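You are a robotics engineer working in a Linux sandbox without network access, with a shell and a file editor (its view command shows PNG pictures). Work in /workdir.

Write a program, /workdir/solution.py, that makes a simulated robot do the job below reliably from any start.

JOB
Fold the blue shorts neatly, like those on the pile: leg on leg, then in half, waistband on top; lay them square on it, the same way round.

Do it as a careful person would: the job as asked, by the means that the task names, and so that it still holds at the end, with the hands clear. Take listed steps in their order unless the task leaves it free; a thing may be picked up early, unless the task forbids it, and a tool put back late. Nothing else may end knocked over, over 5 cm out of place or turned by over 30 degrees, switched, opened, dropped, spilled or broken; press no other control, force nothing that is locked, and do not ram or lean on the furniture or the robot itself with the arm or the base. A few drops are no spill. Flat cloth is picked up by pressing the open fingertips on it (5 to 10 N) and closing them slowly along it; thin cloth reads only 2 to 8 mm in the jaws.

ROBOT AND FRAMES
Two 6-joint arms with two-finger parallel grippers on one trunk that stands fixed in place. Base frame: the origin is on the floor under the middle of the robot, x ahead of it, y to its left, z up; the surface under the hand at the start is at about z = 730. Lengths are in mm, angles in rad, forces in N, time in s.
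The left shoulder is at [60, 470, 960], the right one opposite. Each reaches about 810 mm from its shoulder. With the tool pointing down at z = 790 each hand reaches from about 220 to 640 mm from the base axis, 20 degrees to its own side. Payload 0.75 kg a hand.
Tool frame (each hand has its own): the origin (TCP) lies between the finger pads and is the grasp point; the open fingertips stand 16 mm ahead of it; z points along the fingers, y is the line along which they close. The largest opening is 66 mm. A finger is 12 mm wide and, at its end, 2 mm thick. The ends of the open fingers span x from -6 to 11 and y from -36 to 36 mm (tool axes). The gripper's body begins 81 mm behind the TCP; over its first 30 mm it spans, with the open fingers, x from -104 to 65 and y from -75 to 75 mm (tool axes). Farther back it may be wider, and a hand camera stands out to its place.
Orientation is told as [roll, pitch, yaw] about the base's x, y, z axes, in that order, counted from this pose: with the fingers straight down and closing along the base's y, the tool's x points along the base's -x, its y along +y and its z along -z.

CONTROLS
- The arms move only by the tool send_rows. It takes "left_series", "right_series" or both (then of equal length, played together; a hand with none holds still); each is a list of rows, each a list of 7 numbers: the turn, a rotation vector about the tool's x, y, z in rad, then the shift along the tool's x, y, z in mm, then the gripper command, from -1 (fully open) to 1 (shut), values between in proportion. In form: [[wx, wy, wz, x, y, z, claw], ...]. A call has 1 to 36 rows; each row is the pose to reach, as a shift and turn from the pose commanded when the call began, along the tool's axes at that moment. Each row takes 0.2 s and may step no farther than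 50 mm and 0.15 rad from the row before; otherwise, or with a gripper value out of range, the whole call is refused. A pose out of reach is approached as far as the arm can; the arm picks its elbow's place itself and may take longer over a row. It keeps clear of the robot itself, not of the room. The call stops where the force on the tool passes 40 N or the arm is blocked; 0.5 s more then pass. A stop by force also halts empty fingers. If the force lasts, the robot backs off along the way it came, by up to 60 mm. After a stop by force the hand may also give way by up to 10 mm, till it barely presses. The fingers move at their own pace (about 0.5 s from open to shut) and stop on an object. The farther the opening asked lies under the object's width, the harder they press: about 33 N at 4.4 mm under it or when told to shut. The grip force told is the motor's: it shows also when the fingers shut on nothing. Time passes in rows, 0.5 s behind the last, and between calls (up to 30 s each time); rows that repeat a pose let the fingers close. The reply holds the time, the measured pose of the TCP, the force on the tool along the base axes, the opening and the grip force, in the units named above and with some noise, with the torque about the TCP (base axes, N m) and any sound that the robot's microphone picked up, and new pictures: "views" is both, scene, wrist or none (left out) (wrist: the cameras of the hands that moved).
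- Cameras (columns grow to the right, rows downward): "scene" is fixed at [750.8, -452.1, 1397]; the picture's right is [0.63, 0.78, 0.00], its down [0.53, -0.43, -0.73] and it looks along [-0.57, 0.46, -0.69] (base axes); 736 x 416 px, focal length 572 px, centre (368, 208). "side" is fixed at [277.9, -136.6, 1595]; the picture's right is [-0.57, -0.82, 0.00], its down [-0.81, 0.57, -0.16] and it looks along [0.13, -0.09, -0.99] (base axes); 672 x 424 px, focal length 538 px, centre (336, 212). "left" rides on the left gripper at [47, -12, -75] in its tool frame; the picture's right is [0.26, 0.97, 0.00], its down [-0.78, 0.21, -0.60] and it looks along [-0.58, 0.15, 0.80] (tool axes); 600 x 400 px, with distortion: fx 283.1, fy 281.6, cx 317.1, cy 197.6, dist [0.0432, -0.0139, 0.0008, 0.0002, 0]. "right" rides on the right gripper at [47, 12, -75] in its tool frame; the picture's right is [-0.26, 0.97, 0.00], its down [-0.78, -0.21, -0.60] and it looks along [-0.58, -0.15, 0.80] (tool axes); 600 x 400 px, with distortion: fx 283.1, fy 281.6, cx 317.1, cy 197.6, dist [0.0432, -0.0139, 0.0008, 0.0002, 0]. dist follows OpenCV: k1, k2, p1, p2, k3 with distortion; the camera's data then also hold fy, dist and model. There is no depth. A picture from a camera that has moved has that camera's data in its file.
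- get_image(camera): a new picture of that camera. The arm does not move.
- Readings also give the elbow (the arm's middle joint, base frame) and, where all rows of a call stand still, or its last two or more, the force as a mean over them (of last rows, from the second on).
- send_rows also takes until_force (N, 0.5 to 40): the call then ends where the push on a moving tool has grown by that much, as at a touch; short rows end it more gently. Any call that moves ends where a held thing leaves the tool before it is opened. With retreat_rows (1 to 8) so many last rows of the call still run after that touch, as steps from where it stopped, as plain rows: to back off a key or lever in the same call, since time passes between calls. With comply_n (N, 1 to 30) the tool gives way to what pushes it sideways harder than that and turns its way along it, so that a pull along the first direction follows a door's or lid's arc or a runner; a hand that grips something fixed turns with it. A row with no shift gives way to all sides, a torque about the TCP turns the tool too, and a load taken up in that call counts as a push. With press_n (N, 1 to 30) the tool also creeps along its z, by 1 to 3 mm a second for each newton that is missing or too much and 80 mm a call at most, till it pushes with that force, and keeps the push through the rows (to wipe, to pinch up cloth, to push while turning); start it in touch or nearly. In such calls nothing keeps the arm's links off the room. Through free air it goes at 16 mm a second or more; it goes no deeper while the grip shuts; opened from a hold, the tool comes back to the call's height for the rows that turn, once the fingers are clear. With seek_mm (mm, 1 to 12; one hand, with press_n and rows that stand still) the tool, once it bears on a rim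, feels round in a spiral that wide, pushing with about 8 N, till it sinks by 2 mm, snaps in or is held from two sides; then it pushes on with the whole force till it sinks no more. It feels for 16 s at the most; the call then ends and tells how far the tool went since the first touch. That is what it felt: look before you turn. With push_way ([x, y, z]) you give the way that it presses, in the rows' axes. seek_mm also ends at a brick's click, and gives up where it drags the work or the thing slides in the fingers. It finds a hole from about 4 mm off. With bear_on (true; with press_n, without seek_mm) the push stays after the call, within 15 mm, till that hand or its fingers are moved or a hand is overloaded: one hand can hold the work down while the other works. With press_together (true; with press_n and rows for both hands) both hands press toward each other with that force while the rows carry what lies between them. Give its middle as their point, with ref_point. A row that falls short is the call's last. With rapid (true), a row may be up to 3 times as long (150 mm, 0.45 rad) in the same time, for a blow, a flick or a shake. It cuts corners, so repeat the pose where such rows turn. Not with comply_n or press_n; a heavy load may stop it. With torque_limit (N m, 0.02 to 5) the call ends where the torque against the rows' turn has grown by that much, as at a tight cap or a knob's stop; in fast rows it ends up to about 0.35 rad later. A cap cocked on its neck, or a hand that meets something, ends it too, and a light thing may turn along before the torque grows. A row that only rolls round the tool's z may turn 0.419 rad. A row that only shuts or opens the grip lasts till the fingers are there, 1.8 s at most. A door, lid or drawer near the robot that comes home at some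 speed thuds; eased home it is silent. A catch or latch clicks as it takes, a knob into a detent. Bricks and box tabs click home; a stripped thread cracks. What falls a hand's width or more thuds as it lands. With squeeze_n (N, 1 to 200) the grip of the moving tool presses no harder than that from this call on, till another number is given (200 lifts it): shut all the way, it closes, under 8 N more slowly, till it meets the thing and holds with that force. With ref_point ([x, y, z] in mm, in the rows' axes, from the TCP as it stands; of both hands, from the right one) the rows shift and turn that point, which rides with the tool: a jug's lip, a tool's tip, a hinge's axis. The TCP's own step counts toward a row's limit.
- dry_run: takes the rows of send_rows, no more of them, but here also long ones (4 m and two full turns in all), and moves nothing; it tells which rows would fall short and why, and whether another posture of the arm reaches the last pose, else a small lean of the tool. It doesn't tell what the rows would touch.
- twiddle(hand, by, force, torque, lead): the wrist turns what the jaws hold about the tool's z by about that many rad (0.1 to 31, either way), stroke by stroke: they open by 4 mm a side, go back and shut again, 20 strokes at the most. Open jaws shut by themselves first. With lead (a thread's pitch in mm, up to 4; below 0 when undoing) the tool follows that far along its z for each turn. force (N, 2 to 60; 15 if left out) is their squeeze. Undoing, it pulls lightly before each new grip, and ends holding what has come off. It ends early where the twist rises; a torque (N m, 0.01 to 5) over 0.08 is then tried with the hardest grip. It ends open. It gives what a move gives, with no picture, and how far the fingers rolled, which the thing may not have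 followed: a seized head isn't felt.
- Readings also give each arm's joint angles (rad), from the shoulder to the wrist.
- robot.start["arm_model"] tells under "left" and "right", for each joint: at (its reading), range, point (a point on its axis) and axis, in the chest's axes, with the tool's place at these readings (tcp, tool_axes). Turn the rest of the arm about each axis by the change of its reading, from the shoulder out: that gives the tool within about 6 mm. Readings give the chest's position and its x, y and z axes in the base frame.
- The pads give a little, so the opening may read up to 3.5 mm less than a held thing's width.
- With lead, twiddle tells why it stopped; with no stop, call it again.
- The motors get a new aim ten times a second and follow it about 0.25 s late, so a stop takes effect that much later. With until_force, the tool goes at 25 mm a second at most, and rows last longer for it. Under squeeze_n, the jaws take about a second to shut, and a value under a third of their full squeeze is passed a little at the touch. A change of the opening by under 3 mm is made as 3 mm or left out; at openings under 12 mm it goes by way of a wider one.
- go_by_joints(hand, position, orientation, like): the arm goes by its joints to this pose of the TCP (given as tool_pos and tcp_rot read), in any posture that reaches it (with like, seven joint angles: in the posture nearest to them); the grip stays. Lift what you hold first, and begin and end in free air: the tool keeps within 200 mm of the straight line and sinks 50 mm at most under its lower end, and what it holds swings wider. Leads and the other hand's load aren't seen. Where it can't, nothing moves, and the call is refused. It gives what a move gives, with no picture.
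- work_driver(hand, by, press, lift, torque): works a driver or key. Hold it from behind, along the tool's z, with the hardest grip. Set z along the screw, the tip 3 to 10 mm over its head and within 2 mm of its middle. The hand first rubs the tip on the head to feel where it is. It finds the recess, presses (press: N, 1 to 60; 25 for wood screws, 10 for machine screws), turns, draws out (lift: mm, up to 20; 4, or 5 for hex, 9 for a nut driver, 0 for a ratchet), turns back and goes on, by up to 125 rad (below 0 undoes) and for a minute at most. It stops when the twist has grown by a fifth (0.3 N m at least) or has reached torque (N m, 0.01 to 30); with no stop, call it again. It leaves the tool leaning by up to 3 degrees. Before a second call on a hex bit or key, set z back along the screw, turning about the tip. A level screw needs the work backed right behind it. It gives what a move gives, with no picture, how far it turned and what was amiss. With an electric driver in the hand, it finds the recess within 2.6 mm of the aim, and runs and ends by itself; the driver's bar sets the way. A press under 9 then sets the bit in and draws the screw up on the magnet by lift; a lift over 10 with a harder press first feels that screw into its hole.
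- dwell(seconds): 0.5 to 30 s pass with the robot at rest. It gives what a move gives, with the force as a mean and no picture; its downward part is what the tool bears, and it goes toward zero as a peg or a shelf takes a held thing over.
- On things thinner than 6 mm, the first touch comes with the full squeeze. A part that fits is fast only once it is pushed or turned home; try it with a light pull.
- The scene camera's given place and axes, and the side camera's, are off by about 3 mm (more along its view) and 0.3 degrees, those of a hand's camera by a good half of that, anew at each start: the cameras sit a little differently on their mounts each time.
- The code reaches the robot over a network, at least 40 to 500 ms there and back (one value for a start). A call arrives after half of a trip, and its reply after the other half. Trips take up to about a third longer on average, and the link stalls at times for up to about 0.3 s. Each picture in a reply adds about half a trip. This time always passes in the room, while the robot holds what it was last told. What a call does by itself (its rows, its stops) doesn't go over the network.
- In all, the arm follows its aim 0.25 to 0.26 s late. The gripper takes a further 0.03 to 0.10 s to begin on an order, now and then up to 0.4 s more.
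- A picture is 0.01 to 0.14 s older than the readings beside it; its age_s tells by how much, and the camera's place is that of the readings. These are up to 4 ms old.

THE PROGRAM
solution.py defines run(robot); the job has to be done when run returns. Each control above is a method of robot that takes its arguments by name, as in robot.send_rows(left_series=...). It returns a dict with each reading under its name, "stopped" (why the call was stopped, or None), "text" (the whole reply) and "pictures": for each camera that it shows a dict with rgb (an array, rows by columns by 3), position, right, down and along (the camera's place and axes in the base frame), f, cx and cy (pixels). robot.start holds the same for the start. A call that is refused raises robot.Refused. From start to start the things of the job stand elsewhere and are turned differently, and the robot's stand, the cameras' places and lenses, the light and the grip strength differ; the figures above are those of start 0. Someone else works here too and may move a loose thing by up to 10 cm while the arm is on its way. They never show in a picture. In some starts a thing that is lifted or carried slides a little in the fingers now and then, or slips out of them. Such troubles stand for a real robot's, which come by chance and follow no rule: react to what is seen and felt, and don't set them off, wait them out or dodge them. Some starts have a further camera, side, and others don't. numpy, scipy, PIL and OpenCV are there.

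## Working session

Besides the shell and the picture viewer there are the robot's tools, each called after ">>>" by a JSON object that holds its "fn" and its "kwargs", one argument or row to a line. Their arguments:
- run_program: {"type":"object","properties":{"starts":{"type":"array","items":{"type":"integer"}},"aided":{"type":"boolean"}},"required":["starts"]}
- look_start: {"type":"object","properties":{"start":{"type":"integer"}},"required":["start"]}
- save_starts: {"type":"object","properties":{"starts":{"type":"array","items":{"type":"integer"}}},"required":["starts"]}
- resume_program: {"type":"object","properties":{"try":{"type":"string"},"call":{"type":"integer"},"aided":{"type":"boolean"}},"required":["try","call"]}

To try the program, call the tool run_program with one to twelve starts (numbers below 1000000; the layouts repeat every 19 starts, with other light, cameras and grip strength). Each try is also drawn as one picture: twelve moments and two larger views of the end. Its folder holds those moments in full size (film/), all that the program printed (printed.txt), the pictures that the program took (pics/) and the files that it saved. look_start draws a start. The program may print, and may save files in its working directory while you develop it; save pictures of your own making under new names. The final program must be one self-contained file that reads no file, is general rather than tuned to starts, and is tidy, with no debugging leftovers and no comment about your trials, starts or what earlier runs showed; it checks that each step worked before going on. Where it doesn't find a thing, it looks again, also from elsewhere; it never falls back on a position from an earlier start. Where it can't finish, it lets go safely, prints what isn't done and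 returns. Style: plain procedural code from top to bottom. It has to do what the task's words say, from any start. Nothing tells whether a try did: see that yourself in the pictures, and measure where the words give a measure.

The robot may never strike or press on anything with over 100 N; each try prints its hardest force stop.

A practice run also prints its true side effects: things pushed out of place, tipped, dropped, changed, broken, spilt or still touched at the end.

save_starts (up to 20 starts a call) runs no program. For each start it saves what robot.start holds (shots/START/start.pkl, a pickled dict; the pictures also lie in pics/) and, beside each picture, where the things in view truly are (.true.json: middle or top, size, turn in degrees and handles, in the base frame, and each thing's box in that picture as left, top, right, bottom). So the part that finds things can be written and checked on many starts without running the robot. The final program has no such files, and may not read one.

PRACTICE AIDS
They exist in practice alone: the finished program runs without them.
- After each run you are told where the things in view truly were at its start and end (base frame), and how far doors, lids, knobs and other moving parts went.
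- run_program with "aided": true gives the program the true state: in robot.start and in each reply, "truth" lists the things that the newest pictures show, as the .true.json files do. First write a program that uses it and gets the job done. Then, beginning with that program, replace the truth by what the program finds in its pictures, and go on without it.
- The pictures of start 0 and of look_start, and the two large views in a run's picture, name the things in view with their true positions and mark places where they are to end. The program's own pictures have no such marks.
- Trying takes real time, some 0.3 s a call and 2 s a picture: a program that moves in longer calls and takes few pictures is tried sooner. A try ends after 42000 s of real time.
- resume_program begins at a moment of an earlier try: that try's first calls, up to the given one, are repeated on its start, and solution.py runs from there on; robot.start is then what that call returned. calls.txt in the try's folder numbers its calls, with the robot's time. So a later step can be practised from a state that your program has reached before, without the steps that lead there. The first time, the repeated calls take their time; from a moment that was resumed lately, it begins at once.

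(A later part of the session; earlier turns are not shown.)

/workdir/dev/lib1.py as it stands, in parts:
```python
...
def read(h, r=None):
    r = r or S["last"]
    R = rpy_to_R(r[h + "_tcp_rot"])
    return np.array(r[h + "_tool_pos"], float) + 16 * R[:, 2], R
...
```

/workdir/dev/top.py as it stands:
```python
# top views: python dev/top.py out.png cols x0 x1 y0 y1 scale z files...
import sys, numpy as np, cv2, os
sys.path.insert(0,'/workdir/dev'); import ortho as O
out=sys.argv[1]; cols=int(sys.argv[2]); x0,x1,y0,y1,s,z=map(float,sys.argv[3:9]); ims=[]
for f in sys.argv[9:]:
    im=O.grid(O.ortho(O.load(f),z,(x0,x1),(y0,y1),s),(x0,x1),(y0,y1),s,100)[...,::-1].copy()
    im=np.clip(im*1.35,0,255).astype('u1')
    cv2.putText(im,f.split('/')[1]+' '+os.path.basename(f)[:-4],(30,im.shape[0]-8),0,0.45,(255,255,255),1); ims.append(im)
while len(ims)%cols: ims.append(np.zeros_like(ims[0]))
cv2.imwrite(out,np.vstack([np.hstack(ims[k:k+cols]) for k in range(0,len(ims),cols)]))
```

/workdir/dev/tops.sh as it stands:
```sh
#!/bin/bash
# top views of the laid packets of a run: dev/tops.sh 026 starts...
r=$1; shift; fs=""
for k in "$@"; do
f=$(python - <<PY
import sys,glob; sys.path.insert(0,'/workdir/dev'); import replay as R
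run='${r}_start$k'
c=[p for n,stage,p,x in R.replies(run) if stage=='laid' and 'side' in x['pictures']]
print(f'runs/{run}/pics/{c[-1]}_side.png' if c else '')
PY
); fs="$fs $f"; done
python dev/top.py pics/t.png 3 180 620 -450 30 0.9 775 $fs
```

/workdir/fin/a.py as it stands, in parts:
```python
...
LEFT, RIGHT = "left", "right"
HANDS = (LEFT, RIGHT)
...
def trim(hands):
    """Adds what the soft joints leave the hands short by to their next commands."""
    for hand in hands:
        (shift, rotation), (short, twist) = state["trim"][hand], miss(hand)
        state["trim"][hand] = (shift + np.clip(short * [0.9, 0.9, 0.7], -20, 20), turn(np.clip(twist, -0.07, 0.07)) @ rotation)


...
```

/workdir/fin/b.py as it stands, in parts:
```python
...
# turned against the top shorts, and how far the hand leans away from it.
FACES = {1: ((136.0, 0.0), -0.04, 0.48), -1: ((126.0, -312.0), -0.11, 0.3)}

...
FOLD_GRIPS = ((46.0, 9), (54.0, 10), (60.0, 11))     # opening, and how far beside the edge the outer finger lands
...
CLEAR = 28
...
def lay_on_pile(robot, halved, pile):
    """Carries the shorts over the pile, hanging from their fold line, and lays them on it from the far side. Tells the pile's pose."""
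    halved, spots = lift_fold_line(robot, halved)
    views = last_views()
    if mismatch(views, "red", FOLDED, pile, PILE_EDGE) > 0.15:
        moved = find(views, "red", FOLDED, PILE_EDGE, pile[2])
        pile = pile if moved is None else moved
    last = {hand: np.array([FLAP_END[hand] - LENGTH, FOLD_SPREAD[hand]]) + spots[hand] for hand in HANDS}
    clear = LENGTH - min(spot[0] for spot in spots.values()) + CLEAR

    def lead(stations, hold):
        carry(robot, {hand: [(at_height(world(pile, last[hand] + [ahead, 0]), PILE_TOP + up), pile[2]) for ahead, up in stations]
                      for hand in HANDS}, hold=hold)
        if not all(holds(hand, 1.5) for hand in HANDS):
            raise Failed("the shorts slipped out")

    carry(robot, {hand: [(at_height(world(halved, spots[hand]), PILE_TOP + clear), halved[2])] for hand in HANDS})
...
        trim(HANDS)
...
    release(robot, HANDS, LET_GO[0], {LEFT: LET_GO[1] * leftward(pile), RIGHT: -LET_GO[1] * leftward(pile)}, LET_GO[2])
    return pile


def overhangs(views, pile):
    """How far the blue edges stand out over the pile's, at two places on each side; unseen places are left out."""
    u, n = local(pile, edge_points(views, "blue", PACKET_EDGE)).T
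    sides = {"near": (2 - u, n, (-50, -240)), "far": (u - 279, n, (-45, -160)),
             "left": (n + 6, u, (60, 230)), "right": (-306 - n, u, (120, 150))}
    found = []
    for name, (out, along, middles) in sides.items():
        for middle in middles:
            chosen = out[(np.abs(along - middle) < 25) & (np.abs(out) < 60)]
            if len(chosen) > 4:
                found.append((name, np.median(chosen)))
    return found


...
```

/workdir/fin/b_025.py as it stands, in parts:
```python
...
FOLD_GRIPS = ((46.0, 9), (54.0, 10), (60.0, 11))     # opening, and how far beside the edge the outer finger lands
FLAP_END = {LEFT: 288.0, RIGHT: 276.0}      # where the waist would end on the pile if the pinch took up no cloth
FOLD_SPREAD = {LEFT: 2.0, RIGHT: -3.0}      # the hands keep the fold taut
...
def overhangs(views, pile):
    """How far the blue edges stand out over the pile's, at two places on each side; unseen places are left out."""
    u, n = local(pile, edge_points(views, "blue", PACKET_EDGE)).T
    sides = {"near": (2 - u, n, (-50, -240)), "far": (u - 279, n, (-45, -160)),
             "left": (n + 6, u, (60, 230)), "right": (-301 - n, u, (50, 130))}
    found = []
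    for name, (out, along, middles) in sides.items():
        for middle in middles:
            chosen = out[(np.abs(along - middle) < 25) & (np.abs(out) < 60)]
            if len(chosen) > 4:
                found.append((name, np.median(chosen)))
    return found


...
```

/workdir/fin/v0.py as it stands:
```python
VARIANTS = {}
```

```bash
cd /workdir && python - <<'EOF'
s=open('fin/b.py').read()
s=s.replace('((126.0, -312.0), -0.08, 0.3)','((126.0, -312.0), -0.11, 0.3)')
s=s.replace('FLAP_END = {LEFT: 288.0, RIGHT: 276.0}','FLAP_END = {LEFT: 289.0, RIGHT: 281.0}').replace('FOLD_SPREAD = {LEFT: 8.0, RIGHT: 0.0}','FOLD_SPREAD = {LEFT: 6.0, RIGHT: -3.0}')
import re
s=re.sub(r'DRAPE = \(.*?\)\)   #','DRAPE = ((252, 252), (238, 175), (130, 100), (45, 35), (0, 16))   #',s)
s=s.replace('''    lead([(DRAPE[0][0], clear), DRAPE[0]], 2)
    if PRETRIM:
        trim(HANDS)
    lead(DRAPE[1:2], 1)
    trim(HANDS)
    lead(DRAPE[2:-1], 1)
    trim(HANDS)
    lead(DRAPE[-1:], 1)
''','''    lead([(DRAPE[0][0] - 35, clear), DRAPE[0]], 2)
    for stations in (DRAPE[1:2], DRAPE[2:-1], DRAPE[-1:], DRAPE[-1:]):
        trim(HANDS)
        lead(stations, 1)
''').replace('PRETRIM = True\n','')
s=s.replace('"right": (-301 - n, u, (50, 130))','"right": (-306 - n, u, (120, 150))')
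open('fin/b.py','w').write(s)
EOF
grep -n "DRAPE\|FLAP_END =\|FOLD_SPREAD =" fin/b.py; python dev/build.py fin/a.py fin/b.py fin/log.py fin/v0.py && python fin/mock.py 0 1 2 5 7 12 14 2>&1 | cut -c1-170
```

```text
205:FLAP_END = {LEFT: 289.0, RIGHT: 281.0}      # where the waist would end on the pile if the pinch took up no cloth
206:FOLD_SPREAD = {LEFT: 6.0, RIGHT: -3.0}      # the hands keep the fold taut
207:DRAPE = ((252, 252), (238, 175), (130, 100), (45, 35), (0, 16))   # how far the hands are from their last place, and over the pile
251:    lead([(DRAPE[0][0] - 35, clear), DRAPE[0]], 2)
252:    for stations in (DRAPE[1:2], DRAPE[2:-1], DRAPE[-1:], DRAPE[-1:]):
0 ok 195 68
1 ok 190 68
2 ok 193 68
5 ok 192 68
7 ok 193 68
12 ok 194 68
14 ok 195 68
```

>>> {"fn": "run_program", "kwargs": {
  "starts": [2,5,10,11,17,18],
  "aided": true
}}

```text
start 2: the program ran to its end; ended at 211 s after 109 calls; force stops 0; side effects: none; picture: runs/027_start2/film.png
truly, at the start (base frame, mm): blue shorts middle [428.0, -110.0, 733.0], its own corners (two of the hem, then the upper outer ends) [[190.0, 207.0, 736.0], [190.0, -427.0, 736.0], [670.0, -308.0, 737.0], [669.0, 85.0, 740.0]], the middle of its top edge [670.0, -110.0, 732.0], 100% lying open; folded red shorts middle [383.0, -641.0, 754.0], turned -90.0 degrees; folded grey shorts middle [375.0, -642.0, 738.0], turned -93.0 degrees
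truly, at the end (base frame, mm): blue shorts middle [361.0, -617.0, 772.0], its own corners (two of the hem, then the upper outer ends) [[421.0, -777.0, 763.0], [445.0, -786.0, 763.0], [496.0, -701.0, 765.0], [495.0, -684.0, 789.0]], the middle of its top edge [519.0, -505.0, 770.0], 30% lying open; short hedge middle [407.0, 440.0, 746.0], turned -93.0 degrees; short hedge middle [459.0, 450.0, 746.0], turned -88.0 degrees; folded red shorts middle [378.0, -636.0, 754.0], turned -89.0 degrees; folded grey shorts middle [369.0, -645.0, 738.0], turned -91.0 degrees; short hedge middle [511.0, 442.0, 746.0], turned -88.0 degrees; short hedge middle [563.0, 452.0, 746.0], turned -91.0 degrees; short hedge middle [615.0, 445.0, 746.0], turned -88.0 degrees

start 5: the program ran to its end; ended at 224 s after 95 calls; force stops 0; side effects: none; picture: runs/027_start5/film.png
truly, at the start (base frame, mm): blue shorts middle [446.0, 57.0, 733.0], its own corners (two of the hem, then the upper outer ends) [[210.0, 375.0, 737.0], [207.0, -259.0, 736.0], [686.0, -143.0, 737.0], [688.0, 250.0, 741.0]], the middle of its top edge [688.0, 56.0, 732.0], 100% lying open; folded red shorts middle [383.0, -555.0, 754.0], turned -91.0 degrees; folded grey shorts middle [375.0, -555.0, 738.0], turned -93.0 degrees
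truly, at the end (base frame, mm): blue shorts middle [363.0, -524.0, 771.0], its own corners (two of the hem, then the upper outer ends) [[426.0, -697.0, 764.0], [442.0, -691.0, 767.0], [510.0, -571.0, 764.0], [515.0, -584.0, 777.0]], the middle of its top edge [517.0, -388.0, 770.0], 31% lying open; folded red shorts middle [379.0, -560.0, 754.0], turned -91.0 degrees; folded grey shorts middle [370.0, -565.0, 738.0], turned -93.0 degrees; short hedge middle [355.0, 545.0, 746.0], turned -92.0 degrees; short hedge middle [407.0, 540.0, 746.0], turned -93.0 degrees; short hedge middle [459.0, 550.0, 746.0], turned -88.0 degrees

start 10: the program ran to its end; ended at 192 s after 95 calls; force stops 0; side effects: none; picture: runs/027_start10/film.png
truly, at the start (base frame, mm): blue shorts middle [428.0, 40.0, 733.0], its own corners (two of the hem, then the upper outer ends) [[190.0, 357.0, 736.0], [190.0, -277.0, 736.0], [670.0, -158.0, 737.0], [669.0, 235.0, 740.0]], the middle of its top edge [670.0, 40.0, 732.0], 100% lying open; short hedge middle [407.0, 590.0, 746.0], turned -93.0 degrees; short hedge middle [355.0, 595.0, 746.0], turned -92.0 degrees; short hedge middle [459.0, 600.0, 746.0], turned -88.0 degrees; short hedge middle [511.0, 592.0, 746.0], turned -88.0 degrees
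truly, at the end (base frame, mm): blue shorts middle [361.0, -457.0, 771.0], its own corners (two of the hem, then the upper outer ends) [[445.0, -618.0, 757.0], [468.0, -597.0, 765.0], [502.0, -499.0, 747.0], [518.0, -502.0, 763.0]], the middle of its top edge [497.0, -312.0, 764.0], 31% lying open; folded red shorts middle [347.0, -492.0, 754.0], turned -85.0 degrees; folded grey shorts middle [346.0, -497.0, 738.0], turned -85.0 degrees; short hedge middle [355.0, 595.0, 746.0], turned -92.0 degrees; short hedge middle [407.0, 590.0, 746.0], turned -93.0 degrees; short hedge middle [459.0, 600.0, 746.0], turned -88.0 degrees; short hedge middle [511.0, 592.0, 746.0], turned -88.0 degrees

start 11: the program ran to its end; ended at 198 s after 95 calls; force stops 0; side effects: none; picture: runs/027_start11/film.png
truly, at the start (base frame, mm): blue shorts middle [428.0, -10.0, 733.0], its own corners (two of the hem, then the upper outer ends) [[190.0, 307.0, 736.0], [190.0, -327.0, 736.0], [670.0, -208.0, 737.0], [669.0, 185.0, 740.0]], the middle of its top edge [670.0, -10.0, 732.0], 100% lying open; short hedge middle [407.0, 540.0, 746.0], turned -93.0 degrees
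truly, at the end (base frame, mm): blue shorts middle [419.0, -491.0, 772.0], its own corners (two of the hem, then the upper outer ends) [[496.0, -665.0, 763.0], [517.0, -657.0, 764.0], [572.0, -516.0, 764.0], [575.0, -523.0, 781.0]], the middle of its top edge [542.0, -332.0, 772.0], 31% lying open; folded red shorts middle [435.0, -516.0, 754.0], turned -82.0 degrees; folded grey shorts middle [430.0, -521.0, 738.0], turned -85.0 degrees

start 17: the program ran to its end; ended at 233 s after 96 calls; force stops 0; side effects: none; picture: runs/027_start17/film.png
truly, at the start (base frame, mm): blue shorts middle [428.0, 40.0, 733.0], its own corners (two of the hem, then the upper outer ends) [[190.0, 357.0, 736.0], [190.0, -277.0, 736.0], [670.0, -158.0, 737.0], [669.0, 235.0, 740.0]], the middle of its top edge [670.0, 40.0, 732.0], 100% lying open
truly, at the end (base frame, mm): blue shorts middle [373.0, -482.0, 771.0], its own corners (two of the hem, then the upper outer ends) [[429.0, -663.0, 766.0], [466.0, -644.0, 766.0], [514.0, -533.0, 764.0], [526.0, -542.0, 778.0]], the middle of its top edge [521.0, -346.0, 771.0], 32% lying open; folded red shorts middle [384.0, -514.0, 754.0], turned -91.0 degrees; folded grey shorts middle [376.0, -519.0, 738.0], turned -94.0 degrees; short hedge middle [355.0, 595.0, 746.0], turned -92.0 degrees; short hedge middle [407.0, 590.0, 746.0], turned -93.0 degrees; short hedge middle [459.0, 600.0, 746.0], turned -88.0 degrees

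start 18: the program ran to its end; ended at 244 s after 95 calls; force stops 0; side effects: none; picture: runs/027_start18/film.png
truly, at the start (base frame, mm): blue shorts middle [451.0, -1.0, 733.0], its own corners (two of the hem, then the upper outer ends) [[236.0, 332.0, 736.0], [192.0, -301.0, 736.0], [678.0, -216.0, 737.0], [705.0, 176.0, 741.0]], the middle of its top edge [692.0, -18.0, 732.0], 100% lying open; folded red shorts middle [396.0, -591.0, 754.0], turned -100.0 degrees; folded grey shorts middle [392.0, -582.0, 738.0], turned -103.0 degrees
truly, at the end (base frame, mm): blue shorts middle [376.0, -565.0, 772.0], its own corners (two of the hem, then the upper outer ends) [[392.0, -749.0, 764.0], [434.0, -742.0, 763.0], [504.0, -657.0, 765.0], [512.0, -654.0, 782.0]], the middle of its top edge [554.0, -470.0, 774.0], 32% lying open; folded red shorts middle [389.0, -595.0, 754.0], turned -100.0 degrees; folded grey shorts middle [383.0, -590.0, 738.0], turned -102.0 degrees
```

```bash
cd /workdir; dev/tops.sh 027 2 5 10 11 17 18; for k in 2 5 10 11 17 18; do echo == $k; grep -E "SEEN BACK" runs/027_start$k/log.txt; awk '/KEEP back/,0' runs/027_start$k/log.txt | grep -E "^(SEEN|PILE|STROKE|PUSHED|TIPS|OVER|NECK|PRINT|offset)" | cut -c1-170; done
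```

```text
== 2
SEEN BACK [234.9 291.    0.1] corners [[-4.0, -307.0], [2.0, -320.0], [465.0, -193.0], [476.0, -190.0]]
PILE red [ 381.1 -641.1] -0.2
STROKE side -1 from [ 381.1 -641.1] -0.2 to [ 380.4 -384.7] 9.7
PILE red [ 378.9 -379.5] 11.1
STROKE side -1 from [ 378.9 -379.5] 11.1 to [ 380.9 -211. ] 3.0
PILE red [ 378.6 -207.9] 3.8
PUSHED from [ 242.7 -482.1   -0.2] goal [234. -59.   3.] got [229.5 -58.9   3.8]
offset left [ -0.6 -17.9]
offset right [-5.4 -0.2]
SEEN locate blue [238.3 291.4   1.9] corners [[1.0, -299.0], [0.0, -318.0], [450.0, -209.0], [457.0, -201.0]]
offset left [ -0.5 -16.3]
offset right [-1.3  8.1]
TIPS {'left': array([230.9, -56.4]), 'right': array([ 239.6, -232.6])} [6.9, 6.4]
OVER [('near', -8), ('near', 8), ('far', -7), ('far', -13), ('left', 4), ('left', -17), ('right', -8), ('right', -2)]
SEEN PACKET [229.5 -58.9   3.8] corners [[183.0, -303.0], [206.0, -311.0], [259.0, -227.0], [257.0, -209.0]]
NECK [[284. -31.]]
PILE blue [ 384.5 -203.3] 2.9
STROKE side 1 from [ 378.6 -207.9] 3.8 to [ 385.1 -467.7] 3.2
PILE blue [ 364.2 -471.7] -6.9
STROKE side 1 from [ 357.5 -475.3] -6.0 to [ 354.2 -635.7] 0.5
PILE blue [ 363.6 -639.8] -8.5
PUSHED from [229.5 -58.9   3.8] goal [ 242.7 -482.1   -0.2] got [ 240.3 -467.5   -7.7]
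== 5
SEEN BACK [229.4 280.5   1.6] corners [[-3.0, -312.0], [4.0, -313.0], [467.0, -185.0], [474.0, -185.0]]
PILE red [ 381.9 -550.1] -1.3
STROKE side -1 from [ 381.9 -550.1] -1.3 to [ 385.7 -351.7] 9.1
PILE red [ 382.8 -346.8] 9.8
STROKE side -1 from [ 382.8 -346.8] 9.8 to [ 385.  -216.7] 4.5
PILE red [ 384.2 -212.4] 5.7
PUSHED from [ 246.5 -388.5   -1.3] goal [234.  -69.1   4.5] got [230.1 -68.5   5.7]
offset left [ -5.5 -14.2]
offset right [ 2.5 13.9]
TIPS {'left': array([230.1, -46.9]), 'right': array([ 239.7, -231.5])} [8.0, 7.8]
OVER [('near', 0), ('near', 1), ('far', -2), ('far', -1), ('left', 7), ('left', 18), ('right', -17), ('right', -14)]
SEEN PACKET [230.1 -68.5   5.7] corners [[190.0, -298.0], [206.0, -291.0], [271.0, -169.0], [276.0, -183.0]]
NECK [[272.  14.]]
PILE blue [ 381.5 -197.5] 6.7
STROKE side 1 from [ 384.2 -212.4] 5.7 to [ 386.6 -414.5] 0.7
PILE blue [ 375.9 -397.6] 1.6
STROKE side 1 from [ 377.2 -412.8] 0.6 to [ 380.9 -549.7] -1.3
PILE blue [ 377.7 -537.5] -0.9
PUSHED from [230.1 -68.5   5.7] goal [ 246.5 -388.5   -1.3] got [ 244.7 -389.6   -1.9]
== 10
SEEN BACK [236.6 275.    0.9] corners [[-2.0, -310.0], [5.0, -308.0], [470.0, -184.0], [479.0, -183.0]]
PILE red [ 386.2 -483. ] 8.0
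STROKE side -1 from [ 386.2 -483. ] 8.0 to [ 381.9 -327.5] 7.3
PILE red [ 384.9 -326.3] 6.9
STROKE side -1 from [ 384.9 -326.3] 6.9 to [ 383.1 -223.8] 4.1
PILE red [ 388.1 -226.4] 3.8
PUSHED from [ 226.6 -345.3    8. ] goal [234.  -74.8   3.8] got [238.9 -77.5   3.8]
offset left [-12.4  -8. ]
offset right [-6.7 15.7]
TIPS {'left': array([227.7, -41.3]), 'right': array([ 242.1, -228.4])} [7.7, 6.7]
OVER [('near', -2), ('near', -8), ('far', -2), ('far', -4), ('left', 6), ('left', 12), ('right', -19), ('right', -16)]
SEEN PACKET [238.9 -77.5   3.8] corners [[201.0, -295.0], [226.0, -277.0], [268.0, -183.0], [283.0, -187.0]]
NECK [[279.   5.]]
PILE blue [ 392.1 -210.4] 5.4
STROKE side 1 from [ 388.1 -226.4] 3.8 to [ 384.3 -380.2] 0.3
PILE blue [ 377.5 -369.7] -1.5
STROKE side 1 from [ 371.6 -385.2] -3.1 to [ 372.8 -481.1] 8.1
PILE blue [ 374.  -475.6] 6.5
PUSHED from [238.9 -77.5   3.8] goal [ 226.6 -345.3    8. ] got [ 218.4 -345.6    4.9]
== 11
SEEN BACK [233.9 284.6  -0.2] corners [[-1.0, -322.0], [-1.0, -312.0], [467.0, -186.0], [473.0, -189.0]]
PILE red [ 437.8 -515.6] 6.8
STROKE side -1 from [ 437.8 -515.6] 6.8 to [ 411.5 -338.8] 17.3
PILE red [ 406.8 -336.4] 18.3
STROKE side -1 from [ 406.8 -336.4] 18.3 to [ 398.6 -219.4] 2.2
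PILE red [ 395.5 -218.5] 4.6
PUSHED from [ 281.1 -374.6    6.8] goal [255.  -65.4   2.7] got [244.1 -71.7   4.6]
offset left [-9.2 -6.8]
offset right [ 4.2 11.6]
TIPS {'left': array([226.3, -41.3]), 'right': array([ 241.8, -231.6])} [4.0, 7.4]
OVER [('near', -10), ('near', 2), ('far', -2), ('far', 1), ('left', 4), ('left', 11), ('right', -5), ('right', 3)]
SEEN PACKET [244.1 -71.7   4.6] corners [[176.0, -316.0], [198.0, -311.0], [271.0, -179.0], [274.0, -187.0]]
NECK [[266.   7.]]
PILE blue [ 395.4 -209.2] 4.5
STROKE side 1 from [ 395.5 -218.5] 4.6 to [ 420.8 -395.6] 13.2
PILE blue [ 419.7 -384.4] 14.1
STROKE side 1 from [ 421.3 -393.6] 14.2 to [ 438.2 -515.2] 6.6
PILE blue [ 437.6 -506.4] 9.5
PUSHED from [244.1 -71.7   4.6] goal [ 281.1 -374.6    6.8] got [ 275.  -382.5    9.6]
== 17
SEEN BACK [232.8 281.3   0.8] corners [[2.0, -319.0], [0.0, -312.0], [464.0, -184.0], [476.0, -187.0]]
PILE red [ 383.7 -509.3] -3.1
STROKE side -1 from [ 383.7 -509.3] -3.1 to [ 388.2 -337. ] 9.5
PILE red [ 385.4 -334.8] 10.1
STROKE side -1 from [ 385.4 -334.8] 10.1 to [ 387.3 -218.4] 3.8
PILE red [ 387.1 -219.2] 4.0
PUSHED from [ 253.6 -343.5   -3.1] goal [238.6 -68.6   3.6] got [237.3 -70.9   4. ]
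offset left [-6.  -7.5]
offset right [-5.3 10.5]
TIPS {'left': array([230.9, -40.1]), 'right': array([ 239.4, -234.5])} [4.6, 8.7]
OVER [('near', -7), ('near', -1), ('far', -1), ('far', 4), ('left', 9), ('left', 21), ('right', -10), ('right', -4)]
SEEN PACKET [237.3 -70.9   4. ] corners [[188.0, -306.0], [224.0, -286.0], [268.0, -173.0], [280.0, -183.0]]
NECK [[271.  13.]]
PILE blue [ 388.5 -209. ] 5.0
STROKE side 1 from [ 387.1 -219.2] 4.0 to [ 388.7 -393.1] 1.3
PILE blue [ 386.9 -379.8] 3.9
STROKE side 1 from [ 385.4 -389.9] 2.9 to [ 383.7 -509.2] -2.8
PILE blue [ 389.2 -500.7] 2.2
PUSHED from [237.3 -70.9   4. ] goal [ 253.6 -343.5   -3.1] got [ 245.1 -355.2    1.2]
== 18
SEEN BACK [234.2 285.5   1.3] corners [[3.0, -318.0], [-0.0, -319.0], [465.0, -199.0], [480.0, -193.0]]
PILE red [ 390.6 -586.8] -10.2
STROKE side -1 from [ 390.6 -586.8] -10.2 to [ 409.5 -371. ] 8.6
PILE red [ 410.2 -365. ] 9.0
STROKE side -1 from [ 410.2 -365. ] 9.0 to [ 405.2 -212.4] 3.8
PILE red [ 409.6 -212.3] 3.8
PUSHED from [ 281.8 -406.2  -10.2] goal [255.  -64.2   4.1] got [260.4 -63.4   3.8]
offset left [ -2.1 -20.6]
offset right [-6.2  3.3]
TIPS {'left': array([227.9, -53.9]), 'right': array([ 240.9, -241. ])} [5.9, 6.9]
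OVER [('near', -3), ('near', 10), ('far', 8), ('far', -3), ('left', 7), ('left', 0), ('right', -6), ('right', -1)]
SEEN PACKET [260.4 -63.4   3.8] corners [[173.0, -315.0], [212.0, -299.0], [267.0, -204.0], [274.0, -200.0]]
NECK [[283. -11.]]
PILE blue [ 405.  -209.5] 0.2
STROKE side 1 from [ 409.6 -212.3] 3.8 to [ 408.9 -436.6] -0.8
PILE blue [ 395.7 -429.1] -6.5
STROKE side 1 from [ 399.9 -432.5] -2.9 to [ 389.6 -586.5] -8.1
PILE blue [ 382.8 -585.1] -14.7
PUSHED from [260.4 -63.4   3.8] goal [ 281.8 -406.2  -10.2] got [ 280.7 -406.7  -11.1]
```

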